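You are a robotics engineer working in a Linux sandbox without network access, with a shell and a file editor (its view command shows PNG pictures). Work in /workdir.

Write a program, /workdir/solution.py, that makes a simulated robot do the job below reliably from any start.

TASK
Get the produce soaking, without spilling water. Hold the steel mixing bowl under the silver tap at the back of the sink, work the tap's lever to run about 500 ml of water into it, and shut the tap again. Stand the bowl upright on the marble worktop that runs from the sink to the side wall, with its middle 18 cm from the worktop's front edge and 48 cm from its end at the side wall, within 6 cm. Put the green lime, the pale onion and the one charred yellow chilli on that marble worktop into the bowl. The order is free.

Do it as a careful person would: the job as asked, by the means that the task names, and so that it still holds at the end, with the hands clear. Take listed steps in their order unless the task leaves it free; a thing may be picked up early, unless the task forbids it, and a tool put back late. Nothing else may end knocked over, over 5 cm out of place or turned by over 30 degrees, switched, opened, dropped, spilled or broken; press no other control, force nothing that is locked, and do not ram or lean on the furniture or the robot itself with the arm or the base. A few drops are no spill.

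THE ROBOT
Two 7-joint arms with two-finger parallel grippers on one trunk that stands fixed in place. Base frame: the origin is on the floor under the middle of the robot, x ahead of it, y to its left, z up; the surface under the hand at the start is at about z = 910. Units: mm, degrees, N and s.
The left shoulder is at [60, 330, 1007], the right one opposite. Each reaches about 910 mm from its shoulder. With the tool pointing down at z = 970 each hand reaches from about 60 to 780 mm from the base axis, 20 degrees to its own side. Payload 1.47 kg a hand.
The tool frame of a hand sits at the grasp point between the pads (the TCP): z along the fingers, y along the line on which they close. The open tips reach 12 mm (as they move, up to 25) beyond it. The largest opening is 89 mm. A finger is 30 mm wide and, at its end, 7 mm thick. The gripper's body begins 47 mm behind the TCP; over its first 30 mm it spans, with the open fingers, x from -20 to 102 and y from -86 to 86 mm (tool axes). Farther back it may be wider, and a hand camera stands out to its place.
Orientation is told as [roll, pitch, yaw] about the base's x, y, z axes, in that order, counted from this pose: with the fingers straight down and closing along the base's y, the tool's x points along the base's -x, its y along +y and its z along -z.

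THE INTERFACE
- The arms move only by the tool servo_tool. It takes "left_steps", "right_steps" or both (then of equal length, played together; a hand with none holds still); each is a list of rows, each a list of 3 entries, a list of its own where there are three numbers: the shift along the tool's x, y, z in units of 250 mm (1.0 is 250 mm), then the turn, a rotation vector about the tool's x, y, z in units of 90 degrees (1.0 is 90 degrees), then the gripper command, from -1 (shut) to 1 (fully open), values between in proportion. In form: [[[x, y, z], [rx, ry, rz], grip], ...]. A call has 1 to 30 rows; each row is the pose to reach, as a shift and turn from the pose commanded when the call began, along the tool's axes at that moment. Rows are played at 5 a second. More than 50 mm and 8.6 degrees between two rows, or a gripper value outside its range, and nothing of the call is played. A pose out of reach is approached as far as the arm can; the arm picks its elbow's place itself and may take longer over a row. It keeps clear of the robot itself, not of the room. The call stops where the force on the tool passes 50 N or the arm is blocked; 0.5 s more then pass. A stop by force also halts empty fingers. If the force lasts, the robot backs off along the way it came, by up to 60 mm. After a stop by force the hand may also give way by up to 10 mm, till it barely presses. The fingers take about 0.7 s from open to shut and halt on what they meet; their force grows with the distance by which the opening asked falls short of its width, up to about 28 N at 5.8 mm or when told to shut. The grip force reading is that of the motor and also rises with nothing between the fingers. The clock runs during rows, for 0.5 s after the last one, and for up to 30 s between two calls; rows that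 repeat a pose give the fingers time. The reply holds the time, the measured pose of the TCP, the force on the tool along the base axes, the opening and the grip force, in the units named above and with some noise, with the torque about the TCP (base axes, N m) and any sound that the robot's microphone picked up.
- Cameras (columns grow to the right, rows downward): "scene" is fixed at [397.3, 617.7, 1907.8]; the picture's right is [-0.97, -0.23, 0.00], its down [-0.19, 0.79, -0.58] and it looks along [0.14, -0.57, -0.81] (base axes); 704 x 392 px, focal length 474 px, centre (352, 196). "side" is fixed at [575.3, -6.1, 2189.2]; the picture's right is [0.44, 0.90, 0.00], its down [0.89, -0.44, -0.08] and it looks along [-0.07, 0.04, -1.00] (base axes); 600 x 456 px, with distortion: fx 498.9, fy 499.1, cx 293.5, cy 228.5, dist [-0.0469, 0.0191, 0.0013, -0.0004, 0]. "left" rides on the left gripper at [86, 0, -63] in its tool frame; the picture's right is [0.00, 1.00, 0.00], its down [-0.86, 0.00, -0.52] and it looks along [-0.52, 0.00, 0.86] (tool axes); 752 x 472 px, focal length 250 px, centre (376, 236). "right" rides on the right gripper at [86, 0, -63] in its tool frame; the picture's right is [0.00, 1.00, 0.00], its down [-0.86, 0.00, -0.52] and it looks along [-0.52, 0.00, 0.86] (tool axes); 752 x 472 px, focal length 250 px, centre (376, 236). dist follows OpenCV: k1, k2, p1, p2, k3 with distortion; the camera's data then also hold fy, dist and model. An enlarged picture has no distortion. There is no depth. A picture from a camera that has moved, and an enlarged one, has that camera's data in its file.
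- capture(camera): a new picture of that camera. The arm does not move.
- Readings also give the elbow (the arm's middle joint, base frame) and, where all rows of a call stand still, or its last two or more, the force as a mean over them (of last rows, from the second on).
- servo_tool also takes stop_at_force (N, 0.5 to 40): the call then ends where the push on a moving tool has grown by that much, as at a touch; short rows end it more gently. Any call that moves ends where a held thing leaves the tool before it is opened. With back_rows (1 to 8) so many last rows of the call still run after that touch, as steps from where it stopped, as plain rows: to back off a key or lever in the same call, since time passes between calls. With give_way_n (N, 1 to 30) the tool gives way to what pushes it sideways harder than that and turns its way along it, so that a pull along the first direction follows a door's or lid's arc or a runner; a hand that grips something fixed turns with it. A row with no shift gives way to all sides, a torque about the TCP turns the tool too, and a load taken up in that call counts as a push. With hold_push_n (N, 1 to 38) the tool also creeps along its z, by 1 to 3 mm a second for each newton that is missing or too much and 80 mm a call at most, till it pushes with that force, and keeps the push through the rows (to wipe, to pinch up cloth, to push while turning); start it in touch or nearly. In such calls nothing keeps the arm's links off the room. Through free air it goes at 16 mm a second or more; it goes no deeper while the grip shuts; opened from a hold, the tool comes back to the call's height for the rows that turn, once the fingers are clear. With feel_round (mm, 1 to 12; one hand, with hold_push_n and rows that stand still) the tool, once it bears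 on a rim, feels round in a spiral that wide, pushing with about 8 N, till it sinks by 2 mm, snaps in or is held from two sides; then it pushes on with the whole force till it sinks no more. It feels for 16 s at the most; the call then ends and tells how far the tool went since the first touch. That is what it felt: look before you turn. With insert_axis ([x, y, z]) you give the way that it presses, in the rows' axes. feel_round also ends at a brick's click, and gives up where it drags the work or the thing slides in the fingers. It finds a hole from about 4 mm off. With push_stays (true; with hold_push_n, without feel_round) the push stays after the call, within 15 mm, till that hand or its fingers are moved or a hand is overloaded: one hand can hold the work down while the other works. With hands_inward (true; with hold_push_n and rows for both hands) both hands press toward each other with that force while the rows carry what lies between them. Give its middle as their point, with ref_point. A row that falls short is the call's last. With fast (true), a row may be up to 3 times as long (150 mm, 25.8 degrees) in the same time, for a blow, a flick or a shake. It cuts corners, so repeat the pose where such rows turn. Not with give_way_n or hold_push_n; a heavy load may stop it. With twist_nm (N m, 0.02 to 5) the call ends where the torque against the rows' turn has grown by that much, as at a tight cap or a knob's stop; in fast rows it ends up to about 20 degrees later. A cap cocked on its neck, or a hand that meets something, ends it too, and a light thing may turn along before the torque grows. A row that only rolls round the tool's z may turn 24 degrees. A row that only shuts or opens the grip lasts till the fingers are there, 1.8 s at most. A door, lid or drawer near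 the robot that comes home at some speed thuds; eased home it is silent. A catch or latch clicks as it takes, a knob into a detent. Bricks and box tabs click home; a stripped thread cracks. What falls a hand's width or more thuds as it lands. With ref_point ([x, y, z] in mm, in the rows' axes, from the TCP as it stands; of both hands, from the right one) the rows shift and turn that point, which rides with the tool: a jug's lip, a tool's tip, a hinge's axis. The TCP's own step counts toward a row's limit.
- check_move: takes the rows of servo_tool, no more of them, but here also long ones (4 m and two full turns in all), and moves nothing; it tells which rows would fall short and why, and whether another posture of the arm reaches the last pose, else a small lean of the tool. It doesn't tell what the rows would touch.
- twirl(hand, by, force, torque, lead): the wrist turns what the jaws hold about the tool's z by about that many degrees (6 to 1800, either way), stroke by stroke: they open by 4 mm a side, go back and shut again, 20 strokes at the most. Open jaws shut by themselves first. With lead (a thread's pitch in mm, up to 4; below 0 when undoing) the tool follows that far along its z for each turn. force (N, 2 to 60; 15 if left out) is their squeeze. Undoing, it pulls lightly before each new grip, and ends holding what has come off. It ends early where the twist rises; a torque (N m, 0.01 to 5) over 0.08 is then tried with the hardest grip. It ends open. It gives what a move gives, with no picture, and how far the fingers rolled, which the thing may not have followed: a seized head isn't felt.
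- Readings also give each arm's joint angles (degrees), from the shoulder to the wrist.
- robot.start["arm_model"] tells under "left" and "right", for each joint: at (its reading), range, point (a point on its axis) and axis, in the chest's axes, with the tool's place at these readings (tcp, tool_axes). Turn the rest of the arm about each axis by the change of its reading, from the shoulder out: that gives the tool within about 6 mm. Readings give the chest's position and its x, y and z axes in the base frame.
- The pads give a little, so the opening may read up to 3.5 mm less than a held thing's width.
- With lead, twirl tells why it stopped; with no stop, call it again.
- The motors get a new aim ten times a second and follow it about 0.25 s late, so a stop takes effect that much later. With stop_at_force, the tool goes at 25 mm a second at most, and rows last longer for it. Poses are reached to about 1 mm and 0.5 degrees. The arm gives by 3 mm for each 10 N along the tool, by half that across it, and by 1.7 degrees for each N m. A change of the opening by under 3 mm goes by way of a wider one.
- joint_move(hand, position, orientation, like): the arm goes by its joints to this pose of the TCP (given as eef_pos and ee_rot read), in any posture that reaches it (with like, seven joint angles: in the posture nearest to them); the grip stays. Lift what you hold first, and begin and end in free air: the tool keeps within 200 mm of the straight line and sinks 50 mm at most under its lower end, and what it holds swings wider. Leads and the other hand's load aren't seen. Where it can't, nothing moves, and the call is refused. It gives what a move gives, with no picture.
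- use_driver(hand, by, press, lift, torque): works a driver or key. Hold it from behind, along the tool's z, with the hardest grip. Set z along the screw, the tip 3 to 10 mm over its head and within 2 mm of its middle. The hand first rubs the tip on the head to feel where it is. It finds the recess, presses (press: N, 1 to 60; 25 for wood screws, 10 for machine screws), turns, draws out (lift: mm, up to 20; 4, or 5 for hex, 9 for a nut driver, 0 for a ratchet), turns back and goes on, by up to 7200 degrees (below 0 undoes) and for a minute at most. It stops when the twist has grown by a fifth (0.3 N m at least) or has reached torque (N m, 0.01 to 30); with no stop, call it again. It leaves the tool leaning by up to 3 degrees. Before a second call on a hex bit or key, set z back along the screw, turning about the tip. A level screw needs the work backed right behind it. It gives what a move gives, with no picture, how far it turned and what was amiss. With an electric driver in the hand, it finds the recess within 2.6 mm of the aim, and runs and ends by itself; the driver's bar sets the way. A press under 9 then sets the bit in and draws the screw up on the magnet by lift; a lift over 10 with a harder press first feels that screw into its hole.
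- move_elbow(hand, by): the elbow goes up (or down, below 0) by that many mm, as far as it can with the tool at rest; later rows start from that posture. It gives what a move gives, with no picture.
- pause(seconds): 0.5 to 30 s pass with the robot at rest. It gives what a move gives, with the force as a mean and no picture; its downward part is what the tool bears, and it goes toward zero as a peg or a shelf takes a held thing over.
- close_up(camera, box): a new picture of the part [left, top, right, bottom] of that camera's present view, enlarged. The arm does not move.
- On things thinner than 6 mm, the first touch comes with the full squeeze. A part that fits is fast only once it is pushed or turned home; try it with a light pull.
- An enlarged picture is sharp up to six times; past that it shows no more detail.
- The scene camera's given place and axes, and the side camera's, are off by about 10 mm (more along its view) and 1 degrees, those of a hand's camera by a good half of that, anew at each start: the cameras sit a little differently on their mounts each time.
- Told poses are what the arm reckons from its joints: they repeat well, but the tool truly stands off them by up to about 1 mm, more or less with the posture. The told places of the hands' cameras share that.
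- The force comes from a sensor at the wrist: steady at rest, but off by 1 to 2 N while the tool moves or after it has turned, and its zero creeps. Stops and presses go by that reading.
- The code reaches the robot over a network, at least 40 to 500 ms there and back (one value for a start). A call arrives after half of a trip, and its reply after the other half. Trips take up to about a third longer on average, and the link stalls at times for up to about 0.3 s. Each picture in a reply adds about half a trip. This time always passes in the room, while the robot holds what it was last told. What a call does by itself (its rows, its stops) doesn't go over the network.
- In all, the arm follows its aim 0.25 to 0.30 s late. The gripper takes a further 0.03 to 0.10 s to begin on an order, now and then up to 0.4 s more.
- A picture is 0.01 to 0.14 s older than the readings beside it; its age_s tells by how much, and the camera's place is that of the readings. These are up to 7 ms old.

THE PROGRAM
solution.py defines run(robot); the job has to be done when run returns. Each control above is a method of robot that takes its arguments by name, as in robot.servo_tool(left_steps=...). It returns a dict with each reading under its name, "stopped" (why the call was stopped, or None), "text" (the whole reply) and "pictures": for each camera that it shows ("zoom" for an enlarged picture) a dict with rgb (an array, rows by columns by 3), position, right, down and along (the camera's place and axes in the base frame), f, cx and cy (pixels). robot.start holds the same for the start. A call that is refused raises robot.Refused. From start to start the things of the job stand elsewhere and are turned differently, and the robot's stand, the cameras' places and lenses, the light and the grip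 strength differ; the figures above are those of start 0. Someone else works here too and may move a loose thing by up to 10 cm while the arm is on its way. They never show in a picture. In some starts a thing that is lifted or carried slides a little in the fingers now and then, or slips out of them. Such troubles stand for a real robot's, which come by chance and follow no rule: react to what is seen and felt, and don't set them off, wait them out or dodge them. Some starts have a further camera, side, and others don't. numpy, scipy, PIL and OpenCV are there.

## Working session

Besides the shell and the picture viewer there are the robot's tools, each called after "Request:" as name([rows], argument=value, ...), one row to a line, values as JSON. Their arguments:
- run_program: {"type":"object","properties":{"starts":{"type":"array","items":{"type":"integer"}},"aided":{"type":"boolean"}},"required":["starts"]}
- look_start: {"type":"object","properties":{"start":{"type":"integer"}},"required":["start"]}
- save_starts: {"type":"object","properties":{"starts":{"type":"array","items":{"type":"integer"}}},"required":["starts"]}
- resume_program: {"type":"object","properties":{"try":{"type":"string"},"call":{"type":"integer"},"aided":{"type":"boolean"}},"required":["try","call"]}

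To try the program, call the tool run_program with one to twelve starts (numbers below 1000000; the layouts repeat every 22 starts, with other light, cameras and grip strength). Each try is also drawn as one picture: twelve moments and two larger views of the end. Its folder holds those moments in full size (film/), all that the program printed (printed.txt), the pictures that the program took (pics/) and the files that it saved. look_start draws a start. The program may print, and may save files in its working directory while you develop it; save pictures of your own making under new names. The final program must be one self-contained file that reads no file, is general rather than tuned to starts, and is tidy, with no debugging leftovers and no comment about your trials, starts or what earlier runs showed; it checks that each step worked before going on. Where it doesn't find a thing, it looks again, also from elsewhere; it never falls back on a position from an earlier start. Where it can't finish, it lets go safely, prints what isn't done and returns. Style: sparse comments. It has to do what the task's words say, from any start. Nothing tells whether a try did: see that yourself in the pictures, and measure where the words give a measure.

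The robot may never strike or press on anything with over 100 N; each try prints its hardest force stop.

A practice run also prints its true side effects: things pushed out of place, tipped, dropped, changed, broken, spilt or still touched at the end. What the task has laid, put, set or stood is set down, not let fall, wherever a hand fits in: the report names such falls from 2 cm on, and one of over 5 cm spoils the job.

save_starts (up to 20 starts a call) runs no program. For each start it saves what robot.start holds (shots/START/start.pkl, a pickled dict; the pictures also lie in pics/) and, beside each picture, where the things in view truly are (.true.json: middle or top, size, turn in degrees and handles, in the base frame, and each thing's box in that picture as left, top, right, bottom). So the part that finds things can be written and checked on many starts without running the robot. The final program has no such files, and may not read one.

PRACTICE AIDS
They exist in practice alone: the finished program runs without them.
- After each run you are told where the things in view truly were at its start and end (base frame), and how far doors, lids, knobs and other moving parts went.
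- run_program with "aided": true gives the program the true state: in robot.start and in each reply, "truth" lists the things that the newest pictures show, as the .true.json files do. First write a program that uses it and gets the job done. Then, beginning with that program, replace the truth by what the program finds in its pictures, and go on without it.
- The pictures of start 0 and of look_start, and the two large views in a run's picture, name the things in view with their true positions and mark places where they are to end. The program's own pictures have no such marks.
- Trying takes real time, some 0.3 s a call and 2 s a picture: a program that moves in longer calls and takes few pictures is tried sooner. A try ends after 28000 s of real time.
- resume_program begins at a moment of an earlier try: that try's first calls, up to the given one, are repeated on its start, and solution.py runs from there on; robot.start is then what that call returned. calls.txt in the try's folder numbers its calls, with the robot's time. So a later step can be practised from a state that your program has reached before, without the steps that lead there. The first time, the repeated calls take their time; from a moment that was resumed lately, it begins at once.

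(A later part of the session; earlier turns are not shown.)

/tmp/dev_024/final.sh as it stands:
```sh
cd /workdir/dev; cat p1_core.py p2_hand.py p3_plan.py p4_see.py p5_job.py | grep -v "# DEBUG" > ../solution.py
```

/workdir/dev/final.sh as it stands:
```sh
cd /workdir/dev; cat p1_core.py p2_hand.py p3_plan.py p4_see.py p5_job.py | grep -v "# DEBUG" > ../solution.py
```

```bash
cd /workdir && bash dev/final.sh && sed -n 1,520p solution.py
```

```text
"""Run water into the mixing bowl, stand it on the worktop and put the produce in.

The right hand handles the bowl and the produce, the left hand works the tap.
Lengths are in mm, angles in degrees, forces in N.
"""
from collections import Counter
from contextlib import contextmanager
from functools import partial

import cv2
import numpy as np
from scipy import ndimage
from scipy.signal import fftconvolve
from scipy.spatial.transform import Rotation
from scipy.stats import siegelslopes

EX, EY, EZ = np.eye(3)
NOTHING = np.zeros((0, 4))
TOOL_DOWN = np.diag([-1.0, 1.0, -1.0])
CAMERA_PLACE, CAMERA_TILT = np.array([86.0, 0.0, -63.0]), 31.0
WRIST_SENSOR = np.array([0.0, 0.0, -148.0])
EASY_POSTURE = np.array([0.0, 0, 0, 100, 0, 70, 0])
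STRAIGHT_ELBOW = 25.0
WIDEST = 88.8
PARKED = np.array([-25.0, -45, 0, 125, 0, 65, 0])

# The shape of the sink unit. Its x and y count from the worktop's front corner
# at the side wall, which is found in the pictures.
TOP = 910.0
DEPTH = 615.0
SINK_RIM = np.array([[95.0, 618.0], [605.0, 1158.0]])
BASIN = np.array([[132.0, 657.0], [498.0, 1115.0]])
BASIN_FLOOR = 735.0
DRAIN = np.array([353.0, 890.0, BASIN_FLOOR])
TAP_FOOT = np.array([555.0, 888.0, TOP])
OUTLET = np.array([365.0, 888.0, 1130.0])
LEVER_HUB = np.array([555.0, 828.0, 962.0])
LEVER_WAY = np.array([0.0, -0.058, 0.998])
LEVER_LENGTH = 104.0
# Edges that show in the pictures: end, end, way to the lighter side.
UNIT_EDGES = [
    ((6, 30), (6, 600), EX), ((6, 600), (6, 1150), EX), ((20, 10), (450, 10), EY), ((622, 150), (622, 600), -EX),
    ((104, 650), (104, 1130), -EX), ((130, 618), (580, 618), -EY), ((130, 1159), (580, 1159), EY),
    ((134, 700), (134, 1070), -EX), ((170, 657), (460, 657), -EY), ((170, 1117), (460, 1117), EY),
    ((500, 700), (500, 1070), EX),
]

ML_PER_N = 102.0
BOWL_WEIGHT = 3.3
BOWL_HEIGHT = 125.0
BOWL_LIP = 129.0
BOWL_AXES = (122.0, 137.0)
BOWL_FLOOR = TOP + 7.0
RIM = TOP + BOWL_HEIGHT
BOWL_EDGES = [(RIM - 5.5, 122.5), (RIM - 1.7, 129.3)]
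ROLL_CORE, ROLL_RADIUS, ROLL_HEIGHT = 20.0, 56.0, 230.0
HALF_SIZES = {"chilli": (44.0, 16.5, 10.5), "lime": (29.0, 25.0, 24.0), "onion": (37.0, 37.0, 34.0)}
SHAPES = {"lime": ((27.5, 23.0, 23.0), 23.5), "onion": ((36.0, 36.0, 31.5), 28.5)}

# Capsules (link, end, end, radius, balls) of the right arm standing straight up,
# from its shoulder. The left arm is its mirror image.
LINKS = [
    (1, (0, 80, 0), (0, 80, 112), 56, 3),
    (1, (0, 35, 112), (0, 0, 112), 50, 2),
    (2, (0, 0, 170), (0, 0, 260), 46, 3),
    (2, (52, 40, 293), (52, -84, 293), 56, 4),
    (3, (14, -78, 336), (-25, -70, 380), 52, 2),
    (3, (-25, -32, 380), (-25, 0, 380), 44, 2),
    (4, (-25, 0, 425), (-25, 0, 472), 44, 2),
    (4, (-25, -32, 508), (-25, -56, 550), 35, 2),
    (4, (-25, -58, 592), (-25, -58, 635), 36, 2),
    (5, (-25, -10, 635), (-101, 0, 635), 45, 3),
    (5, (-101, 0, 680), (-101, 0, 725), 42, 2),
]


class Failed(Exception):
    pass


def unit(v):
    v = np.asarray(v, float)
    return v / np.linalg.norm(v, axis=-1, keepdims=True)


def norm(v):
    return np.linalg.norm(v, axis=-1)


def turn(axis, degrees):
    return Rotation.from_rotvec(unit(axis) * np.radians(degrees)[..., None]).as_matrix()


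def rotvec(matrix):
    return Rotation.from_matrix(matrix).as_rotvec()


def apply(matrix, v):
    return np.einsum("...ij,...j->...i", matrix, np.asarray(v, float))


def aim(heading, dip, roll=0.0):
    """Tool axes with the fingers along a heading, dipped below level; camera on top at roll 0."""
    level = np.column_stack([EZ, -EY, EX])
    return turn(EZ, heading) @ turn(EY, dip) @ level @ turn(EZ, roll)


def at_height(xy, z):
    return np.array([xy[0], xy[1], z], float)


def tip_reach(opening):
    """How far the fingertips stand beyond the TCP."""
    return np.interp(opening, [0, 25, 45, 65, 78, 89], [25, 24.7, 23, 19.5, 16, 12])


def hand_balls(opening):
    """Balls (x, y, z, radius) that cover the gripper; the last eight are the pads."""
    half, tip = opening / 2, tip_reach(opening)
    balls = [(0, 0, -135, 44), (86, 0, -72, 22), (56, 0, -102, 13), (-38, 0, -100, 27)]
    for side in (-1, 1):
        balls += [(0, side * 27, -72, 28), (0, side * 18, -103, 37),
                  (0, side * (half + 9), tip - 46, 15), (0, side * (0.65 * half + 43), -52, 16)]
    for side in (-1, 1):
        balls += [(x, side * (half + 4), tip - back, 8) for x in (-8, 8) for back in (8, 25)]
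    return np.array(balls, float)


def bowl_radius(depth):
    """Radius of the bowl's wall at a depth below its rim."""
    return BOWL_AXES[0] * np.sqrt(np.clip(1 - (depth / BOWL_AXES[1]) ** 2, 0, 1))


def bowl_balls():
    """Balls that cover the bowl, from the middle of its rim."""
    balls = []
    for depth, count in ((4, 28), (50, 16), (90, 12), (115, 8)):
        a = np.linspace(0, 2 * np.pi, count, endpoint=False)
        r = bowl_radius(depth) - (4 if depth > 10 else 0)
        balls += [(r * np.cos(t), r * np.sin(t), -depth, 9) for t in a]
    return np.array(balls)


def segment_distance(points, a, b):
    t = np.clip((points - a) @ (b - a) / ((b - a) @ (b - a)), 0, 1)
    return norm(points - a - t[..., None] * (b - a))


class Kinematics:
    """One arm's joints and shape; every method takes a batch of postures."""

    def __init__(self, model, chest):
        self.at = np.array(model["at"], float)
        self.range = np.array(model["range"], float)
        self.points = np.array(model["point"]) + chest
        self.axes = unit(model["axis"])
        self.tcp = np.array(model["tcp"]) + chest
        self.tool = Rotation.from_matrix(np.array(model["tool_axes"]).T).as_matrix()
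        self.shoulder = self.points[0]
        self.cross = np.array([np.cross(np.eye(3), a) for a in self.axes])
        mirror = [1, -np.sign(self.shoulder[1]), 1]
        turns, shifts = self.frames(np.zeros((1, 7)))
        link, balls = [], []
        for i, a, b, radius, count in LINKS:
            for centre in np.linspace(a, b, count) * mirror + self.shoulder:
                link.append(i)
                balls.append([*turns[0, i].T @ (centre - shifts[0, i]), radius])
        self.link, self.link_balls = np.array(link), np.array(balls)

    def frames(self, q):
        angle = np.radians(q - self.at)[..., None, None]
        steps = np.eye(3) + np.sin(angle) * self.cross + (1 - np.cos(angle)) * (self.cross @ self.cross)
        offsets = self.points - apply(steps, self.points)
        turns, shifts = [steps[:, 0]], [offsets[:, 0]]
        for i in range(1, 7):
            shifts.append(shifts[-1] + apply(turns[-1], offsets[:, i]))
            turns.append(turns[-1] @ steps[:, i])
        return np.stack(turns, 1), np.stack(shifts, 1)

    def pose(self, q):
        turns, shifts = self.frames(q)
        return turns[:, 6] @ self.tcp + shifts[:, 6], turns[:, 6] @ self.tool

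    def solve(self, position, axes, q, rounds=40):
        """Least joint motion to a pose, as the arm itself takes it; also the miss in mm."""
        q = np.array(q, float)
        for done in range(rounds + 1):
            turns, shifts = self.frames(q)
            tcp = turns[:, 6] @ self.tcp + shifts[:, 6]
            error = np.hstack([(position - tcp) / 300, rotvec(axes @ (turns[:, 6] @ self.tool).swapaxes(1, 2))])
            miss = 300 * norm(error)
            if done == rounds or miss.max() < 0.2:
                return q, miss
            spin = apply(turns, self.axes)
            lever = tcp[:, None] - apply(turns, self.points) - shifts
            jac = np.concatenate([np.cross(spin, lever) / 300, spin], 2)
            step = np.degrees(jac @ np.linalg.solve(jac.swapaxes(1, 2) @ jac + 1e-3 * np.eye(6), error[..., None]))[..., 0]
            step *= 20 / np.maximum(20, np.abs(step).max(1, keepdims=True))
            q = np.clip(q + step, self.range[:, 0] + 4, self.range[:, 1] - 4)

    def balls(self, q, carried):
        """The balls of the links, then those that ride with the tool."""
        turns, shifts = self.frames(q)
        links = apply(turns[:, self.link], self.link_balls[:, :3]) + shifts[:, self.link]
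        tool = (carried[..., :3] @ self.tool.T + self.tcp) @ turns[:, 6].swapaxes(1, 2) + shifts[:, 6, None]
        radii = [np.broadcast_to(b[..., 3:], (len(q), b.shape[-2], 1)) for b in (self.link_balls, carried)]
        return np.concatenate([np.concatenate([links, tool], 1), np.concatenate(radii, 1)], 2)

    def self_gap(self, balls):
        """Room between the hand with its load and the upper arm."""
        count = len(self.link)
        return ball_gaps(balls[:, count - 2:], balls[:, :count][:, self.link <= 3]).min(1)


def ball_gaps(balls, others):
    a, b = balls[..., :3], others[..., :3]
    squared = (a * a).sum(-1)[..., None] + (b * b).sum(-1)[..., None, :] - 2 * a @ b.swapaxes(-1, -2)
    return (np.sqrt(np.maximum(squared, 0)) - others[..., None, :, 3]).min(-1) - balls[..., 3]


class Piece:
    """A piece of produce; its heading is that of its long axis, if it has one."""

    def __init__(self, name, xy, heading=None, floor=TOP):
        self.name, self.heading = name, heading
        self.length, self.width, self.height = HALF_SIZES[name]
        self.centre = at_height(xy, floor + self.height)

    def differs(self, other):
        turned = self.name == "chilli" and abs((self.heading - other.heading + 90) % 180 - 90) > 12
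        return turned or norm(self.centre - other.centre) > 12

    def balls(self):
        if self.heading is None:
            return np.array([[*self.centre, self.length]])
        end = apply(turn(EZ, self.heading), EX) * (self.length - self.width)
        return np.array([[*self.centre + end * share, self.width] for share in (-1, 0, 1)])


class Room:
    """What is known of the kitchen, in the base frame."""

    def __init__(self, corner):
        self.corner = at_height(corner, 0)
        self.bowl = None
        self.roll = None
        self.produce = {}

    def counter_gap(self, balls):
        p = balls[..., :3] - self.corner
        height = p[..., 2] - TOP
        inside = np.minimum(p[..., :2] - BASIN[0], BASIN[1] - p[..., :2]).min(-1)
        beside = np.maximum(inside, -p[..., 0])
        gap = np.where(beside > 0, np.hypot(beside, np.maximum(height, 0)), height)
        return np.minimum(gap, p[..., 2] - BASIN_FLOOR) - balls[..., 3]

    def fixed_gap(self, balls):
        """Room to the walls, the tap, the things beyond the sink and the robot's mast."""
        p = balls[..., :3] - self.corner
        gaps = [p[..., 1], DEPTH - p[..., 0], norm(balls[..., :2] - [-77, 0]) - 60,
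                norm(np.maximum([100, SINK_RIM[1, 1] + 10, -1150] - p * [1, 1, -1], 0))]
        reach = TAP_FOOT[0] - OUTLET[0]
        arch = [at_height(TAP_FOOT, 1175) + reach / 2 * np.array([np.cos(a) - 1, 0, np.sin(a)])
                for a in np.linspace(0, np.pi, 5)]
        pipe = [TAP_FOOT, *arch, OUTLET + 12 * EZ]
        gaps += [segment_distance(p, a, b) - 16 for a, b in zip(pipe, pipe[1:])]
        return np.min(gaps, 0) - balls[..., 3]

    def bowl_gap(self, balls):
        r = norm(balls[..., :2] - self.bowl)
        depth = TOP + BOWL_HEIGHT - balls[..., 2]
        lip = np.hypot(r - BOWL_LIP + 4, depth) - 4
        wall = np.abs(np.hypot(r / BOWL_AXES[0], depth / BOWL_AXES[1]) - 1) * 125 - 5
        return np.where(depth > 0, np.minimum(lip, wall), lip) - balls[..., 3]

    def gap(self, balls, ignore=()):
        gaps = [self.fixed_gap(balls)]
        if "counter" not in ignore:
            gaps.append(self.counter_gap(balls))
        if self.bowl is not None and "bowl" not in ignore:
            gaps.append(self.bowl_gap(balls))
        if self.roll is not None:
            out = norm(balls[..., :2] - self.roll) - ROLL_RADIUS
            above = balls[..., 2] - TOP - ROLL_HEIGHT
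            gaps.append(np.where(above > 0, np.hypot(np.maximum(out, 0), above), out) - balls[..., 3])
        for name, item in self.produce.items():
            if name not in ignore:
                gaps.append(ball_gaps(balls, item.balls()))
        return np.min(gaps, 0)


def between(a, b, shares):
    """Poses at these shares of the straight way from pose a to pose b."""
    swing = rotvec(b[1] @ a[1].swapaxes(-1, -2))
    return [(a[0] + (b[0] - a[0]) * s, Rotation.from_rotvec(swing * s).as_matrix() @ a[1]) for s in shares]


def steps_needed(a, b, mm, degrees):
    swing = np.degrees(norm(rotvec(b[1] @ a[1].swapaxes(-1, -2))))
    return int(np.ceil(max(np.max(norm(b[0] - a[0])) / mm, np.max(swing) / degrees, 1)))


def straight_way(a, b, mm, degrees):
    count = steps_needed(a, b, mm, degrees)
    return between(a, b, np.arange(1, count + 1) / count)


def expect_clear(stopped):
    if stopped:
        raise Failed(f"a move ended early: {stopped}")


class Hand:
    """One arm: its latest readings, its commanded pose and its moves."""

    def __init__(self, robot, name, readings):
        self.robot, self.name, self.readings = robot, name, readings
        self.kin = Kinematics(robot.start["arm_model"][name], np.array(robot.start["chest position"]))
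        self.target = self.pose
        self.asked = self.opening

    def read(self, what):
        return np.array(self.readings[f"{self.name}_{what}"], float)

    @property
    def pose(self):
        turned = Rotation.from_euler("xyz", self.read("ee_rot"), degrees=True)
        return self.read("eef_pos"), turned.as_matrix() @ TOOL_DOWN

    @property
    def opening(self):
        return float(self.read("opening"))

    @property
    def q(self):
        return self.read("joint angles")

    def balls(self):
        return self.kin.balls(self.q[None], hand_balls(self.opening))[0]

    def pose_at(self, q):
        place, axes = self.kin.pose(q[None])
        return place[0], axes[0]

    def stands_like(self, q):
        here, there = self.kin.balls(np.array([self.q, q]), NOTHING)[:, self.kin.link > 1]
        return norm(here - there).max() < 25

    def play(self, poses, opening=None, retreating=False, **options):
        """Play poses as rows; returns why the arm stopped, or None."""
        openings = np.broadcast_to(self.asked if opening is None else opening, len(poses))
        self.asked = openings[-1]
        grips = np.clip(openings / 44.4 - 1, -1, 1).tolist()
        for first in range(0, len(poses), 30):
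            chunk = poses[first:first + 30]
            place, axes = self.target
            rows = [[(axes.T @ (p - place) / 250).tolist(), (np.degrees(rotvec(axes.T @ r)) / 90).tolist(), grip]
                    for (p, r), grip in zip(chunk, grips[first:])]
            reply = self.robot.servo_tool(**{f"{self.name}_steps": rows}, **options)
            self.readings.update(reply)
            short = "out of reach" in reply["text"]
            if reply["stopped"] or short:
                self.target = self.pose
                if "blocked (" in reply["text"] and not retreating:
                    self.retreat((place, axes))
                    raise Failed(f"the {self.name} arm touched something")
                return reply["stopped"] or "out of reach"
            self.target = chunk[-1]
        return None

    def retreat(self, origin):
        self.play(straight_way(self.target, origin, 10, 2)[:8], retreating=True)

    def move(self, place, axes=None, opening=None, speed=200.0, spin=35.0, **options):
        """Go straight to a pose, easing in and out; speed and spin are the highest per second."""
        goal = (np.asarray(place, float), self.target[1] if axes is None else axes)
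        count = steps_needed(self.target, goal, speed / 5 / 1.25, spin / 5 / 1.25)
        t = (np.arange(count) + 0.5) / count
        pace = np.cumsum(np.minimum(np.minimum(t, 1 - t), 0.2))
        return self.play(between(self.target, goal, pace / pace[-1]), opening, **options)

    def shift(self, by, **options):
        return self.move(self.target[0] + by, **options)

    def grip(self, *openings):
        self.play([self.target] * len(openings), openings)
        return self.opening

    def swing(self, q):
        """Go by the joints; returns whether the arm took that posture."""
        place, axes = self.pose_at(q)
        angles = Rotation.from_matrix(axes @ TOOL_DOWN).as_euler("xyz", degrees=True)
        try:
            reply = self.robot.joint_move(hand=self.name, position=place.tolist(),
                                          orientation=angles.tolist(), like=q.tolist())
        except self.robot.Refused:
            return False
        self.readings.update(reply)
        self.target = self.pose
        expect_clear(reply["stopped"])
        return self.stands_like(q)

    def weight_at(self, point):
        """The weight that hangs at a point of the tool; the sensor's torque creeps far less than its force."""
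        axes = self.pose[1]
        torque = 1000 * self.read("wrist_torque") - np.cross(axes @ WRIST_SENSOR, self.read("contact_force"))
        per_newton = np.cross(EZ, axes @ (point - WRIST_SENSOR))
        return torque @ per_newton / (per_newton @ per_newton)


def shoulder_margin(q):
    """Degrees to spare from the singular posture at which the elbow may swing round either way."""
    return np.hypot(q[:, 1], np.abs(q[:, 2]) - 90) - 22


class Planner:
    """Tries many ways at once on the model of one arm and scores the room that each leaves."""

    def __init__(self, hand, room, others):
        self.kin, self.hand, self.room, self.others = hand.kin, hand, room, others

    def gaps(self, q, carried, ignore=()):
        balls = self.kin.balls(q, carried)
        gaps = self.room.gap(balls, ignore)
        gaps[:, 0] = np.minimum(gaps[:, 0], self.kin.self_gap(balls) - 5)
        if self.others is not None:
            gaps = np.minimum(gaps, ball_gaps(balls, self.others) - 15)
        return gaps

    def gap(self, q, carried, touching=(), exempt=0):
        """The least room; the last `exempt` balls may come close to the things in `touching`."""
        gaps = self.gaps(q, carried)
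        if exempt:
            gaps[:, -exempt:] = self.room.gap(self.kin.balls(q, carried)[:, -exempt:], touching)
        limits = np.minimum(q - self.kin.range[:, 0], self.kin.range[:, 1] - q).min(1)
        return np.min([gaps.min(1), 4 * limits - 16, q[:, 3] - STRAIGHT_ELBOW], 0)

    def swings_well(self, q):
        """A joint move may end with the wrist flipped where that stands over the shoulder."""
        wrist = self.kin.balls(q, NOTHING)[:, np.argmax(self.kin.link == 5), :3] - self.kin.shoulder
        return (norm(wrist[:, :2]) > 0.8 * (wrist[:, 2] - 112)) & (wrist[:, 0] > 70) & (q[:, 5] > 8)

    def staging(self, goal, carried, rng):
        """A posture fit for a joint move, from which the goal is reached in a straight line."""
        if self.swings_well(goal[None])[0]:
            return goal
        count, (place, axes) = 200, self.kin.pose(goal[None])
        shifts = unit((place - self.kin.shoulder) * [1, 1, 0]) * rng.uniform(0, 250, (count, 1)) + rng.normal(size=(count, 3)) * 50
        q, gap = self.follow(np.tile(goal, (count, 1)), (place + shifts, axes), carried)
        gap[~self.swings_well(q)] = -100
        i = np.argmax(np.minimum(gap, 35) - 0.02 * norm(shifts))
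        if gap[i] < 3:
            raise Failed(f"no clear way for the {self.hand.name} arm")
        return q[i]

    def postures(self, pose, rng):
        """A random elbow-up posture for each pose, and whether it reaches."""
        place, axes = pose
        out = place - self.kin.shoulder
        bearing = np.degrees(np.arctan2(out[:, 1], out[:, 0])) * self.kin.axes[0, 2]
        far = np.clip((norm(out) - 300) / 500, 0, 1)[:, None]
        q = (1 - far) * [0, -25, 0, 130, 0, 70, 0] + far * [0, 50, 0, 60, 0, 40, 0]
        q += rng.normal(size=q.shape) * [25, 10, 30, 8, 25, 15, 60]
        q[:, 0] += bearing
        q, miss = self.kin.solve(place, axes, q)
        return q, (miss < 1) & (q[:, 5] > 8)

    def follow(self, q, goal, carried, touching=(), exempt=0):
        """Where the joints end on the straight way to a pose, and the least room on it."""
        least = np.full(len(q), np.inf)
        for place, axes in straight_way(self.kin.pose(q), goal, 25, 6):
            after, miss = self.kin.solve(place, axes, q, rounds=6)
            rough = (miss > 1) | (np.abs(after - q).max(1) > 25)
            q = after
            gap = np.minimum(self.gap(q, carried, touching, exempt), shoulder_margin(q))
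            least = np.minimum(least, np.where(rough, -100, gap))
        return q, least

    def along(self, q, poses, carried):
        """Where one posture ends after these poses, and the least room on the way."""
        least = np.inf
        for pose in poses:
            (q,), (gap,) = self.follow(q[None], pose, carried)
            least = min(least, gap)
        return q, least

    def route(self, goal, carried, rng, direct=True):
        """Postures to swing through, from the present one to the goal."""
        start = self.hand.q
        wanted = min(30.0, self.gap(np.array([start, goal]), carried).min() - 3)
        shares = np.linspace(0, 1, 16)[:, None, None]

        def least(a, b):
            way = a + (b - a) * shares
            places = self.kin.pose(way.reshape(-1, 7))[0].reshape(16, -1, 3)
            sag = np.minimum(places[0, :, 2], places[-1, :, 2]) - places[..., 2].min(0)
            stray = norm(places - places[0] - (places[-1] - places[0]) * shares).max(0)
            gap = self.gap(way.reshape(-1, 7), carried).reshape(16, -1).min(0)
            return np.where((sag < 35) & (stray < 160), gap, -100)

        if direct and least(start[None], goal[None])[0] >= wanted:
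            return [goal]
        best = None
        for spread, count in ((12, 1), (25, 1), (15, 2), (25, 2), (40, 2), (30, 3)):
            stops = np.linspace(start, goal, count + 2)[:, None].repeat(150, 1)
            stops[1:-1] += spread * (rng.normal(size=(150, 7)) + 0.4 * rng.normal(size=(count, 150, 7)))
            gap = np.min([least(a, b) for a, b in zip(stops, stops[1:])], 0)
            gap[~np.all([self.swings_well(q) for q in stops[1:-1]], 0)] = -100
            i = np.argmax(np.minimum(gap, wanted) - 0.01 * norm(np.diff(stops, axis=0)).sum(0))
            if best is None or gap[i] > best[0]:
                best = gap[i], list(stops[1:, i])
            if best[0] >= wanted - 2:
                break
        if best[0] < min(wanted - 2, 5):
            raise Failed(f"no clear way for the {self.hand.name} arm")
        return best[1]


def top(scores, count):
    return np.argsort(-scores)[:count]
```

```bash
cd /workdir && sed -n 520,1090p solution.py
```

```text
    return np.argsort(-scores)[:count]


def moved(balls, centres):
    radii = balls[..., 3:]
    return np.concatenate([centres, np.broadcast_to(radii, centres.shape[:-1] + radii.shape[-1:])], -1)


def in_tool(balls, pose):
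    """Balls or points given in the base frame, in the tool's axes at a pose (or batch of poses)."""
    return moved(balls, (balls[..., :3] - pose[0][..., None, :]) @ pose[1])


def in_base(balls, pose):
    return moved(balls, balls[..., :3] @ pose[1].swapaxes(-1, -2) + pose[0][..., None, :])


def with_hand(opening, load):
    hand = hand_balls(opening)
    return np.concatenate([np.broadcast_to(hand, load.shape[:-2] + hand.shape), load], -2)


def back_off(pose, mm):
    return pose[0] - mm * pose[1][..., 2], pose[1]


def lever_pose(pose, hub, angle):
    """The hand's pose once it has tipped the lever forward; the pin swivels between the pads."""
    tipped = turn(-EY, angle)
    pin = tipped @ LEVER_WAY
    pads = pose[1][..., 1]
    twist = np.cross(pads, unit(pads - (pads @ pin)[..., None] * pin))
    axes = Rotation.from_rotvec(twist).as_matrix() @ pose[1]
    held = pose[0] + PIN_AHEAD * pose[1][..., 2]
    return hub + (held - hub) @ tipped.T - PIN_AHEAD * axes[..., 2], axes


PIN_AHEAD = 6.0
PIN_HELD_AT = 82.0
LEVER_OPENING = 36.0
LEVER_BACK_OFF = 55.0


def plan_lever(planner, hub, rng):
    """A posture that holds the lever, high above the bowl and beside the water."""
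    count = 1500
    heading, dip = rng.uniform(2, 30, count), rng.uniform(5, 42, count)
    axes = aim(heading, dip)
    pose = lever_pose((hub + PIN_HELD_AT * LEVER_WAY - PIN_AHEAD * axes[..., 2], axes), hub, 0.0)
    q, reached = planner.postures(pose, rng)
    outlet = planner.room.corner + OUTLET

    def merit(q):
        balls = planner.kin.balls(q, hand_balls(12))
        dry = (segment_distance(balls[..., :3], outlet, outlet - 300 * EZ) - balls[..., 3]).min(1)
        forearm = balls[:, :len(planner.kin.link)][:, planner.kin.link >= 3]
        clear = (forearm[..., 2] - forearm[..., 3]).min(1) + (forearm[..., 1] - outlet[1]).min(1)
        return np.minimum(dry, 35) + 0.15 * (clear - 1000)

    keep = top(np.where(reached, merit(q) + np.minimum(planner.gap(q, hand_balls(LEVER_OPENING)), 18), -np.inf), 100)
    q, pose = q[keep], (pose[0][keep], pose[1][keep])
    pulled, gap_pulled = planner.follow(q, lever_pose(pose, hub, 25.0), hand_balls(12))
    before, gap_before = planner.follow(q, back_off(pose, LEVER_BACK_OFF), hand_balls(LEVER_OPENING))
    pushed = planner.follow(q, lever_pose(pose, hub, -10.0), hand_balls(12))[0]
    gap = np.where(reached[keep], np.min([gap_pulled, gap_before, pushed[:, 3] - STRAIGHT_ELBOW], 0), -100)
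    i = np.argmax(2 * np.minimum(gap, 18) + np.minimum(merit(q), merit(pulled)))
    if gap[i] < 3:
        raise Failed("the lever is out of reach")
    return np.array([before[i], q[i], pulled[i]])


GRIP_DEPTH = 44.0
RIM_OPENING = 50.0
RIM_BACK_OFF = 90.0
CARRY_TILT = 6.0


def held_bowl(middle, heading, tilt=0.0):
    """The pose that pinches the bowl's wall; heading points into the bowl and tilt raises its far side."""
    slope = 2 + np.degrees(np.arctan(bowl_radius(GRIP_DEPTH + 6) - bowl_radius(GRIP_DEPTH + 7)))
    frame = turn(EZ, heading) @ turn(-EY, tilt)
    return (middle + apply(frame, [-bowl_radius(GRIP_DEPTH), 0, -GRIP_DEPTH]),
            frame @ turn(-EY, slope) @ aim(0.0, 90.0, -90.0))


def bowl_in_hand(hanging=False):
    """Balls of the hand and of the bowl as it sags there, or hangs by its lip."""
    place, axes = held_bowl(np.zeros(3), 0.0)
    slide, sags = (25, (8.0, 22.0)) if hanging else (0, (0.0, 11.0))
    bowl = [in_tool(bowl_balls(), (place, turn(-EY, sag) @ axes)) + [0, 0, slide, 0] for sag in sags]
    return with_hand(16, np.vstack(bowl))


def low_path(room, start, goal, carried):
    """Poses from the start to just above the goal, each as low as clears the room."""
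    poses = straight_way(start, goal, 20, 5)
    lifts = np.arange(0, 200, 8.0)
    needed = []
    for place, axes in poses:
        gaps = room.gap(in_base(carried, (place + lifts[:, None] * EZ, axes)), ["bowl"]).min(1)
        needed.append(lifts[np.argmax(np.minimum(gaps, 25) - 0.05 * lifts)])
    needed = ndimage.uniform_filter1d(np.array(needed), 3, mode="nearest")
    path = [start]
    for (place, axes), lift in zip(poses, needed):
        path += straight_way(path[-1], (place + lift * EZ, axes), 45, 8)
    return path[1:]


def try_carry(planner, q, goal, carried):
    """The posture after carrying the bowl to the goal and drawing back, and the least room."""
    room = planner.room
    standing, room.bowl = room.bowl, None
    q, carrying = planner.along(q, low_path(room, planner.hand.pose_at(q), goal, carried), carried)
    q, leaving = planner.along(q, [goal, back_off(goal, RIM_BACK_OFF)], hand_balls(RIM_OPENING))
    room.bowl = standing
    return q, min(carrying, leaving)


def bearing(planner, xy):
    out = xy[:2] - planner.kin.shoulder[:2]
    return np.degrees(np.arctan2(out[1], out[0]))


def plan_fill(planner, left_balls, rng):
    """How to take the bowl and where to hold it, so that the left arm has room at the lever."""
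    room, count, carried = planner.room, 4000, bowl_in_hand()
    heading, tilt, off_middle = rng.uniform(20, 80, count), rng.uniform(2, 26, count), rng.uniform(20, 62, count)
    middle = room.corner + OUTLET - apply(turn(EZ, rng.uniform(30, 85, count)), EX) * off_middle[:, None]
    middle[:, 2] = rng.uniform(925, 1010, count)
    under = held_bowl(middle, heading, tilt)
    q, reached = planner.postures(under, rng)
    cost = 0.12 * off_middle + 0.35 * np.abs(tilt - CARRY_TILT)
    beside = Planner(planner.hand, room, left_balls)
    gap = np.full(count, -100.0)
    tried = top(np.where(reached, np.minimum(beside.gap(q, carried[::4]), 35) - cost, -np.inf), 300)
    gap[tried] = np.where(reached[tried], beside.gap(q[tried], carried), -100)

    ways = []
    for i in top(np.minimum(gap, 35) - cost, 40):
        first = bearing(planner, room.bowl) + rng.uniform(-10, 45) * (1 + len(ways) / 30)
        before, least = try_carry(planner, q[i], held_bowl(at_height(room.bowl, RIM), first), carried)
        score = min(gap[i], 35) + 2 * min(least, 20) - cost[i] - 0.03 * abs(first - heading[i])
        ways.append((score, min(gap[i], least), before, first, (under[0][i], under[1][i])))
        if len(ways) >= 8 and max(ways, key=lambda way: way[0])[1] > 15:
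            break
    best = max(ways, key=lambda way: way[0])
    if best[1] < 3:
        raise Failed("the bowl can't be brought under the tap")
    return best[2:]


def plan_take(planner, spot, rng):
    """The posture before the bowl and the heading with which to move it to a spot."""
    count, bowl, open_hand = 200, planner.room.bowl, hand_balls(RIM_OPENING)
    heading = bearing(planner, bowl) + rng.normal(size=count) * 35
    pose = held_bowl(at_height(bowl, RIM), heading)
    q, reached = planner.postures(pose, rng)
    free = (["bowl"], len(open_hand))
    before, gap = planner.follow(q, back_off(pose, RIM_BACK_OFF), open_hand, *free)
    goal = held_bowl(at_height(spot, RIM), heading)
    for leg in (goal, back_off(goal, RIM_BACK_OFF)):
        gap = np.minimum(gap, planner.follow(q, leg, open_hand, *free)[1])
    i = np.argmax(np.where(reached, np.minimum(gap, 25), -100) - 0.03 * norm(q - EASY_POSTURE))
    if not reached[i] or gap[i] < 3:
        raise Failed("the bowl is out of reach")
    return before[i], heading[i]


def plan_set_down(planner, spots, carried):
    """The first of these spots on which the held bowl can be stood, and the best heading there."""
    inward = planner.hand.target[1][:, 2]
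    now = np.degrees(np.arctan2(inward[1], inward[0]))
    for spot in spots:
        headings = np.append(bearing(planner, spot) + np.arange(-45.0, 46, 15), now)
        goals = [held_bowl(at_height(spot, RIM), heading, CARRY_TILT) for heading in headings]
        gaps = [try_carry(planner, planner.hand.q, goal, carried)[1] for goal in goals]
        i = np.argmax(np.minimum(gaps, 15) - 0.05 * np.abs(headings - now))
        if gaps[i] > 4:
            return spot, headings[i]
    raise Failed("the bowl can't be stood on the worktop")


def plan_view(planner, place, target, carried, rng):
    """A posture that brings the hand's camera near a place, looking at a target; None if there is no room."""
    count = 400
    eye = place + rng.normal(size=(count, 3)) * rng.uniform(0, 90, (count, 1))
    along = unit(target - eye)
    ahead = apply(turn(EZ, bearing(planner, target) * rng.uniform(0, 1, count)), EX)
    right = unit(np.cross(along, ahead))
    axes = np.stack([np.cross(right, along), right, along], 2) @ turn(EY, CAMERA_TILT)
    q, reached = planner.postures((eye - axes @ CAMERA_PLACE, axes), rng)
    gap = np.where(reached, planner.gap(q, carried), -100)
    i = np.argmax(6 * np.minimum(gap, 40) - norm(eye - place) - 0.1 * norm(q - planner.hand.q))
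    return q[i] if gap[i] > 10 else None


def wide_enough(piece):
    return min(2 * piece.width + 26, WIDEST)


def grasp_pose(piece, axes):
    """The pose with the piece between the pads and the shut fingertips just clear of the worktop."""
    tip = tip_reach(2 * piece.width - 10)
    place = piece.centre - (tip - 16) * axes[..., 2]
    rise = np.abs(axes[..., 2, :])
    lowest = place[..., 2] - rise @ [13, wide_enough(piece) / 2 + 5, tip]
    return place + np.maximum(TOP + 2 - lowest, 0)[..., None] * EZ, axes


def hover_pose(pose):
    return pose[0] - 85 * pose[1][..., 2] + (75 + 65 * pose[1][..., 2, 2:]) * EZ, pose[1]


def plan_pick(planner, piece, rng):
    """The posture above a piece from which it is best taken, the tool's axes and the least room."""
    count, open_hand = 3000, hand_balls(wide_enough(piece))
    flat = piece.height < 15
    skew = rng.normal(size=count) * (6 if flat else 25)
    pitch, lean = rng.uniform(-1, 1, count) * (50 if flat else 88), rng.normal(size=count) * 9
    heading = rng.uniform(0, 360, count) if piece.heading is None else piece.heading + skew + 180 * rng.integers(0, 2, count)
    pose = grasp_pose(piece, turn(EZ, heading) @ turn(EX, lean) @ turn(EY, pitch) @ TOOL_DOWN)
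    cost = (0.3 * np.abs(pitch) + 1.2 * np.abs(lean)) if flat else (0.1 * np.abs(pitch) + 0.35 * np.abs(lean))
    if piece.heading is not None:
        cost += (0.5 if flat else 0.25) * np.abs(skew)
    q, reached = planner.postures(pose, rng)
    cost += 0.015 * norm(q - EASY_POSTURE)
    gap = np.where(reached, planner.gap(q, open_hand, ["counter"], 8), -100)

    keep = top(2 * np.minimum(gap, 20) - cost, 120)
    q, pose, cost = q[keep], (pose[0][keep], pose[1][keep]), cost[keep]
    above, least = planner.follow(q, hover_pose(pose), open_hand, ["counter"], 8)
    gap = np.minimum(gap[keep], least)
    i = np.argmax(2 * np.minimum(gap, 20) - cost)
    if gap[i] < 2:
        raise Failed(f"the hand can't get at the {piece.name}")
    return above[i], pose[1][i]


def drop_pose(bowl, spot, held, axes):
    """The pose that rests the held piece (balls in the tool's axes) on a spot in the bowl."""
    balls = held[:, :3] @ axes.swapaxes(-1, -2)
    place = at_height(bowl, 0) + spot - balls.mean(-2)
    out, radius = norm((place[..., None, :] + balls)[..., :2] - bowl), held[:, 3]
    depth = (BOWL_AXES[1] - radius - 2) * np.sqrt(np.maximum(1 - (out / (BOWL_AXES[0] - radius - 2)) ** 2, 0))
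    place[..., 2] = (np.maximum(BOWL_FLOOR + radius, RIM - depth) - balls[..., 2]).max(-1)
    return place, axes


def over_bowl(pose):
    return pose[0] + (BOWL_HEIGHT + 30) * EZ, pose[1]


def spare_floor(added, inside):
    """The most room that stays on the bowl's floor for a further piece; balls count from its middle."""
    spots = np.array([[46 * np.cos(a), 46 * np.sin(a), BOWL_FLOOR + 25, 0] for a in np.radians(np.arange(0, 360, 15))])
    gaps = ball_gaps(spots, added)
    return (np.minimum(gaps, ball_gaps(spots, inside)) if len(inside) else gaps).max(-1)


def plan_drop(planner, piece, held, inside, rng):
    """The posture over the bowl, the spot in it and the tool's axes, clear of what is in there."""
    count, hand = 3000, hand_balls(2 * piece.width + 12)
    spot = apply(turn(EZ, rng.uniform(0, 360, count)), EX) * rng.uniform(25, 54, (count, 1))
    pitch, lean = rng.normal(size=count) * 14, rng.normal(size=count) * 7
    axes = turn(EZ, rng.uniform(0, 360, count)) @ turn(EX, lean) @ turn(EY, pitch) @ TOOL_DOWN
    pose = drop_pose(planner.room.bowl, spot, held, axes)
    q, reached = planner.postures(pose, rng)
    cost = 0.1 * np.abs(pitch) + 0.2 * np.abs(lean) + 0.03 * norm(q - planner.hand.q) + 0.8 * pose[0][:, 2]
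    if len(inside):
        beside = ball_gaps(in_base(np.vstack([hand, held]), pose), inside + [*planner.room.bowl, 0, 0]).min(1)
        cost -= 1.5 * np.minimum(beside, 12)
    if planner.room.produce:
        cost -= 0.8 * spare_floor(in_base(held, pose) - [*planner.room.bowl, 0, 0], inside)
    gap = np.where(reached, planner.gap(q, hand, ["counter", "bowl"], 8), -100)
    cost -= np.minimum(planner.room.bowl_gap(in_base(hand[-8:], pose)).min(1), 5)

    keep = top(2 * np.minimum(gap, 18) - cost, 60)
    above, least = planner.follow(q[keep], over_bowl((pose[0][keep], axes[keep])), hand, ["counter", "bowl"], 8)
    gap = np.minimum(gap[keep], least)
    i = np.argmax(2 * np.minimum(gap, 18) - cost[keep])
    if gap[i] < 2:
        raise Failed("the hand can't reach into the bowl")
    return above[i], spot[keep][i], axes[keep][i]


class Picture:
    """A hand camera's picture with the pose of the tool that carried it."""

    def __init__(self, shot, tool, opening):
        self.tool, self.opening = tool, opening
        self.place = np.array(shot["position"], float)
        self.axes = self.told_axes = np.column_stack([shot[way] for way in ("right", "down", "along")])
        self.focal, self.middle = shot["f"], np.array([shot["cx"], shot["cy"]]) - 0.5
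        self.rgb = np.asarray(shot["rgb"], np.float32)
        self.light = np.log(cv2.GaussianBlur(self.rgb.mean(2), (0, 0), 0.8) + 12)

    def mounted(self, seat, tilt):
        """The camera's pose for a seat on the tool and a tilt about the TCP."""
        tcp, axes = self.tool
        swing = Rotation.from_rotvec(np.radians(tilt) @ axes.T).as_matrix()
        return tcp + apply(swing, seat @ axes.T), swing @ self.told_axes

    def project(self, points, pose=None):
        place, axes = pose or (self.place, self.axes)
        local = (points - place[..., None, :]) @ axes
        return self.middle + self.focal * local[..., :2] / np.maximum(local[..., 2:], 1)

    def cast(self, pixels, z):
        """Where the pixels' rays meet the level z."""
        rays = (pixels - self.middle) / self.focal @ self.axes[:, :2].T + self.axes[:, 2]
        return self.place + rays * (z - self.place[2]) / np.minimum(rays[..., 2:], -1e-3)

    def cover(self, *bodies):
        """The pixels that convex bodies hide."""
        mask = np.zeros(self.light.shape, np.uint8)
        for points in bodies:
            cv2.fillConvexPoly(mask, cv2.convexHull(self.project(points).clip(-1e4, 1e4).astype(np.int32)), 1)
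        return mask > 0

    def gripper(self):
        half, tip = self.opening / 2, tip_reach(self.opening)
        finger = [(x, half + y, tip - back) for x in (-17, 17) for y, back in ((-1, -1), (9, -1), (-1, 50), (22, 45))]
        knuckle = [(x, y, z) for x in (-17, 18)
                   for y, z in ((half, tip - 36), (half + 26, tip - 38), (10, -60), (half + 32, -60))]
        palm = [(x, y, -44) for x in (-40, 24) for y in (0, 55)]
        parts = [np.multiply(part, (1, side, 1)) for part in (finger, knuckle, palm) for side in (-1, 1)]
        return self.cover(*[in_base(part, self.tool) for part in parts])


class Eye:
    """A hand's camera, with its seat and tilt on the tool once these are measured."""

    def __init__(self, robot, hand):
        self.robot, self.hand = robot, hand
        self.seat, self.tilt = CAMERA_PLACE, np.zeros(3)

    def look(self):
        shot = self.robot.capture(camera=self.hand.name)["pictures"][self.hand.name]
        picture = Picture(shot, self.hand.pose, self.hand.opening)
        picture.place, picture.axes = picture.mounted(self.seat, self.tilt)
        return picture


def sample(channel, pixels):
    flat = pixels.reshape(-1, pixels.shape[-2], 2).astype(np.float32)
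    values = cv2.remap(channel, flat, None, cv2.INTER_LINEAR, borderMode=cv2.BORDER_CONSTANT, borderValue=np.nan)
    return values.reshape(pixels.shape[:-1])


def rises(picture, dark, light, span, pose=None):
    """How much the brightness rises across edges, each marked by a point on either side."""
    a, b = picture.project(dark, pose), picture.project(light, pose)
    middle, across = (a + b) / 2, span * unit(b - a + 1e-9)
    return np.nan_to_num(sample(picture.light, middle + across) - sample(picture.light, middle - across))


def climb(score, start, spread, rounds=8, count=400):
    """Maximise a function of batches of vectors by narrowing a cloud of guesses."""
    rng = np.random.default_rng(0)
    best = np.asarray(start, float) + rng.normal(size=(count, len(start))) * spread
    for _ in range(rounds):
        guesses = rng.multivariate_normal(best.mean(0), 1.5 * np.cov(best.T), count)
        guesses[:10] = best[:10]
        scores = score(guesses)
        best = guesses[top(scores, count // 10)]
    return best[0], scores.max()


def edge_points(edges):
    """Pairs of points along straight edges, given as (end, end, way to the lighter side, count)."""
    points = np.vstack([np.linspace(a, b, count) for a, b, _, count in edges])
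    ways = np.vstack([np.tile(way, (count, 1)) for _, _, way, count in edges])
    return np.array([points - 0.1 * ways, points + 0.1 * ways])


def ring(count):
    return apply(turn(EZ, np.arange(count) * 360 / count), EX)


def level_grid(low, size, z, pitch=1):
    return np.moveaxis(np.mgrid[:size[0]:pitch, :size[1]:pitch, :1][..., 0], 0, -1) + at_height(low, z)


def find_seat(picture):
    """Where the camera sits on the tool, from the outline of the open fingers; None if that is unclear."""
    near, far, tip = picture.opening / 2, picture.opening / 2 + 6.6, tip_reach(picture.opening)
    edges = []
    for side in (-1, 1):
        edges += [((-15, side * near, tip - 32), (-15, side * near, tip - 4), -side * EY, 14),
                  ((-11, side * near, tip), (11, side * near, tip), -side * EY, 14),
                  ((15, side * (near + 2), tip), (15, side * (far - 2), tip), EZ, 6),
                  ((15, side * far, tip - 16), (15, side * far, tip - 3), side * EY, 12)]
    edges, seat = in_base(edge_points(edges), picture.tool), in_tool(picture.place, picture.tool)[0]

    def fits(seats, span):
        return np.tanh(rises(picture, *edges, span, picture.mounted(seats, np.zeros(3)))).mean(1)

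    for span, spread in ((9, 6), (4, 2), (1.5, 0.7)):
        seat, fit = climb(lambda seats: fits(seats, span), seat, spread)
    return seat if fit > 0.45 else None


def find_corner(pictures, seats):
    """The worktop's corner and each camera's tilt, from the edges of the sink unit; None if they don't show."""
    edges = edge_points([(at_height(a, TOP), at_height(b, TOP), way, 30) for a, b, way in UNIT_EDGES])
    drain = DRAIN + ring(20) * np.reshape([21.1, 32.9, 20.9, 33.1], (4, 1, 1))
    edges = np.concatenate([edges, drain.reshape(2, -1, 3)], 1)

    def fits(guesses, span):
        placed = edges[:, None] + (guesses[:, :3] * [1, 1, 0])[:, None]
        tilts = guesses[:, 2:].reshape(len(guesses), -1, 3).swapaxes(0, 1)
        each = [np.tanh(4 * rises(picture, *placed, span, picture.mounted(seat, tilt))).mean(1)
                for picture, seat, tilt in zip(pictures, seats, tilts)]
        return np.mean(each, 0) - 0.002 * (guesses[:, 2:] ** 2).sum(1)

    grid = np.pad(np.mgrid[100:520:12.0, -850:-300:12.0].reshape(2, -1).T, ((0, 0), (0, 3 * len(pictures))))
    best = grid[np.argmax(fits(grid, 5))]
    for span, mm, degrees in ((4, 6, 0.6), (1.5, 2, 0.25)):
        best, fit = climb(lambda guesses: fits(guesses, span), best, [mm, mm] + [degrees] * 3 * len(pictures), 12)
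    return (best[:2], best[2:].reshape(-1, 3)) if fit > 0.5 else None


def find_lever(picture, hub):
    """The lever's hub as its flat top shows it, or None."""
    tip = hub + LEVER_LENGTH * LEVER_WAY
    places = level_grid(tip[:2] - [14, 10], (24, 20), tip[2], 0.25).reshape(-1, 1, 3)
    fits = np.tanh(8 * rises(picture, places + 5.1 * ring(24), places + 4.9 * ring(24), 1.5)).mean(1)
    return hub + places[fits > fits.max() - 0.03, 0].mean(0) - tip if fits.max() > 0.6 else None


def circle_fits(picture, low, size, z, radius):
    """How well a level circle lies on the picture's edges, for middles a mm apart."""
    view = sample(np.where(picture.gripper(), np.nan, picture.light), picture.project(level_grid(low, size, z)))
    along_x, along_y = np.gradient(cv2.GaussianBlur(view, (5, 5), 1))
    seen = np.isfinite(along_x + along_y)
    slope = np.where(seen, along_x + 1j * along_y, 0)
    edges = slope ** 2 / (np.abs(slope) ** 2 + 0.02 ** 2)
    reach = int(radius) + 3
    offsets = np.mgrid[-reach:reach + 1, -reach:reach + 1].T @ [1j, 1]
    weights = np.maximum(1 - np.abs(np.abs(offsets) - radius), 0)
    weights /= weights.sum()
    match = fftconvolve(edges, weights * np.exp(-2j * np.angle(offsets)), "same").real
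    return match / np.sqrt(np.maximum(fftconvolve(seen, weights, "same"), 0.3))


def find_circles(picture, low, size, circles, least):
    fits = np.mean([circle_fits(picture, low, size, z, radius) for z, radius in circles], 0)
    return low + np.unravel_index(np.argmax(fits), size) if fits.max() > least else None


def find_bowl(picture, room, least=0.45):
    return find_circles(picture, room.corner[:2] + [-110, -10], (740, 790), BOWL_EDGES, least)


def find_roll(picture, room):
    circles = [(TOP + ROLL_HEIGHT, radius) for radius in (ROLL_CORE, ROLL_RADIUS)]
    return find_circles(picture, room.corner[:2], (640, 640), circles, 0.57)


def tints(picture, room):
    """How much greener and yellower than the marble each pixel is, and the pixels of the bowl."""
    red, green, blue = np.moveaxis(np.log(cv2.GaussianBlur(picture.rgb, (0, 0), 1) + 6), 2, 0)
    bowl = picture.cover(bowl_balls()[:, :3] * 1.1 + at_height(room.bowl, RIM + 6))
    marble = picture.project(level_grid(room.corner + 15, (595, 595), TOP, 5))
    colours = [np.where(picture.gripper(), np.nan, tint) for tint in (green - red, (red + green) / 2 - blue)]
    plain = np.array([sample(np.where(bowl, np.nan, tint), marble).ravel() for tint in colours])
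    plain = plain[:, np.isfinite(plain[1])]
    if plain.shape[1] < 50:
        raise Failed("the worktop isn't in view")
    plain = plain[:, plain[1] <= np.percentile(plain[1], 60)].mean(1)
    return colours[0] - plain[0], colours[1] - plain[1], bowl


def ramp(value, zero, one):
    return np.clip((value - zero) / (one - zero), 0, 1)


def likeness(name, green, yellow):
    if name == "lime":
        return ramp(yellow, 0.2, 0.7) * ramp(green, 0, 0.06)
    if name == "chilli":
        return ramp(yellow, 0.1, 0.4) * ramp(green, -0.08, -0.18)
    return ramp(yellow + 1.5 * green, 0.02, 0.14) * ramp(yellow, 0.55, 0.4) * ramp(green, 0.04, 0)


def outline_fits(picture, alike, middles, shapes, blur):
    """How well ellipsoids (unit balls stretched by `shapes`) part alike pixels from others."""
    sight = np.linalg.solve(shapes, (middles - picture.place)[..., None])[..., 0]
    across = unit(np.cross(sight, [0.6, 0.8, 0]))
    outline = ring(32)[:, :2] @ np.stack([across, unit(np.cross(sight, across))], 1) @ shapes.swapaxes(-1, -2)
    outline /= np.sqrt(np.maximum(1 - norm(sight) ** -2, 0.2))[:, None, None]
    core, inner, outer = (sample(alike, picture.project(middles[:, None] + outline * k)) for k in (0.5, 1 - blur, 1 + blur))
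    return np.nan_to_num(inner - outer).mean(1) * np.nan_to_num(core).mean(1)


def find_round(picture, alike, name, places, least):
    """The lime or onion, if it stands near one of these places."""
    (sizes, height), floor = SHAPES[name], places[0, 2]

    def fits(guesses, blur, sizes):
        middles = guesses * [1, 1, 0] + (floor + height) * EZ
        return outline_fits(picture, alike, middles, turn(EZ, guesses[:, 2]) * sizes, blur)

    best = at_height(places[np.argmax(fits(places, 0.25, np.mean(sizes)))], 0)
    best, _ = climb(lambda guesses: fits(guesses, 0.1, sizes), best, [3, 3, 45], 6, 200)
    if fits(best[None], 0.2, sizes)[0] < least:
        return None
    return Piece(name, best, best[2] if name == "lime" else None, floor)


def patch_hull(points):
    """The area, middle and heading of the hull round some points."""
    m = cv2.moments(cv2.convexHull(points[:, :2].astype(np.float32)))
    heading = np.degrees(np.arctan2(2 * m["mu11"], m["mu20"] - m["mu02"])) / 2
    return m["m00"], np.array([m["m10"], m["m01"]]) / max(m["m00"], 1), heading


def find_chilli(picture, alike, places):
    """The char breaks the chilli's colour into patches; its body is their hull."""
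    view = sample(alike, picture.project(places))
    groups, count = ndimage.label(ndimage.maximum_filter(view > 0.5, 15))
    strong = np.bincount(groups[view > 0.95], minlength=count + 1)
    body = groups == np.argmax(strong)
    if strong.max() < 150 or np.isnan(view[body]).mean() > 0.03:
        return None
    area, middle, heading = patch_hull(places[body & (view > 0.5)])
    return Piece("chilli", middle, heading) if 700 < area < 3200 else None


def find_piece(picture, room, name):
    """The piece where it lies on the worktop, or None."""
    green, yellow, bowl = tints(picture, room)
    alike = np.where(bowl, np.nan, likeness(name, green, yellow))
    floor = picture.cast(np.indices(alike.shape[::-1]).T, TOP)[..., 0] < room.corner[0] + 9
    if name == "chilli":
        return find_chilli(picture, alike * ~floor, level_grid(room.corner + 16 * EY, (610, 630), TOP + 12))
    places = level_grid(room.corner + [10, 30, 0], (580, 600), TOP, 5).reshape(-1, 3)
    return find_round(picture, np.where(floor & (name == "onion"), np.nan, alike), name, places, 0.4)


def find_inside(picture, room):
    """The pieces that show in the bowl."""
    green, yellow, _ = tints(picture, room)
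    places = level_grid(room.bowl - 80, (160, 160), BOWL_FLOOR + 5, 3).reshape(-1, 3)
    out = norm(places[:, :2] - room.bowl)
    pieces = [find_round(picture, likeness(name, green, yellow), name, places[out < 58], 0.28) for name in SHAPES]
    orange = (sample(likeness("chilli", green, yellow), picture.project(places + 10 * EZ)) > 0.55) & (out < 78)
    if orange.sum() > 12:
        pieces.append(Piece("chilli", *patch_hull(places[orange])[1:], BOWL_FLOOR))
    return [piece for piece in pieces if piece]


WANTED_ML = 500.0
SHUTTING_TIME = 0.6
GOAL = np.array([188.0, 480.0])
TRIES = 4
# Where the right camera stands and what it looks at, from the worktop's corner.
VIEWS = [((110, 330, 1380), (200, 330, TOP)), ((300, 230, 1400), (400, 230, TOP)),
         ((40, 170, 1280), (120, 150, TOP)), ((300, 520, 1340), (400, 500, TOP)),
         ((380, 330, 1290), (500, 250, TOP)), ((10, 500, 1320), (90, 480, TOP))]


def trend(log):
    """Slope and offset of a line through (time, value) pairs, heedless of stray ones."""
    times, values = np.transpose(log)
    return siegelslopes(values, times)


class Job:
    def __init__(self, robot):
        readings = dict(robot.start)
```

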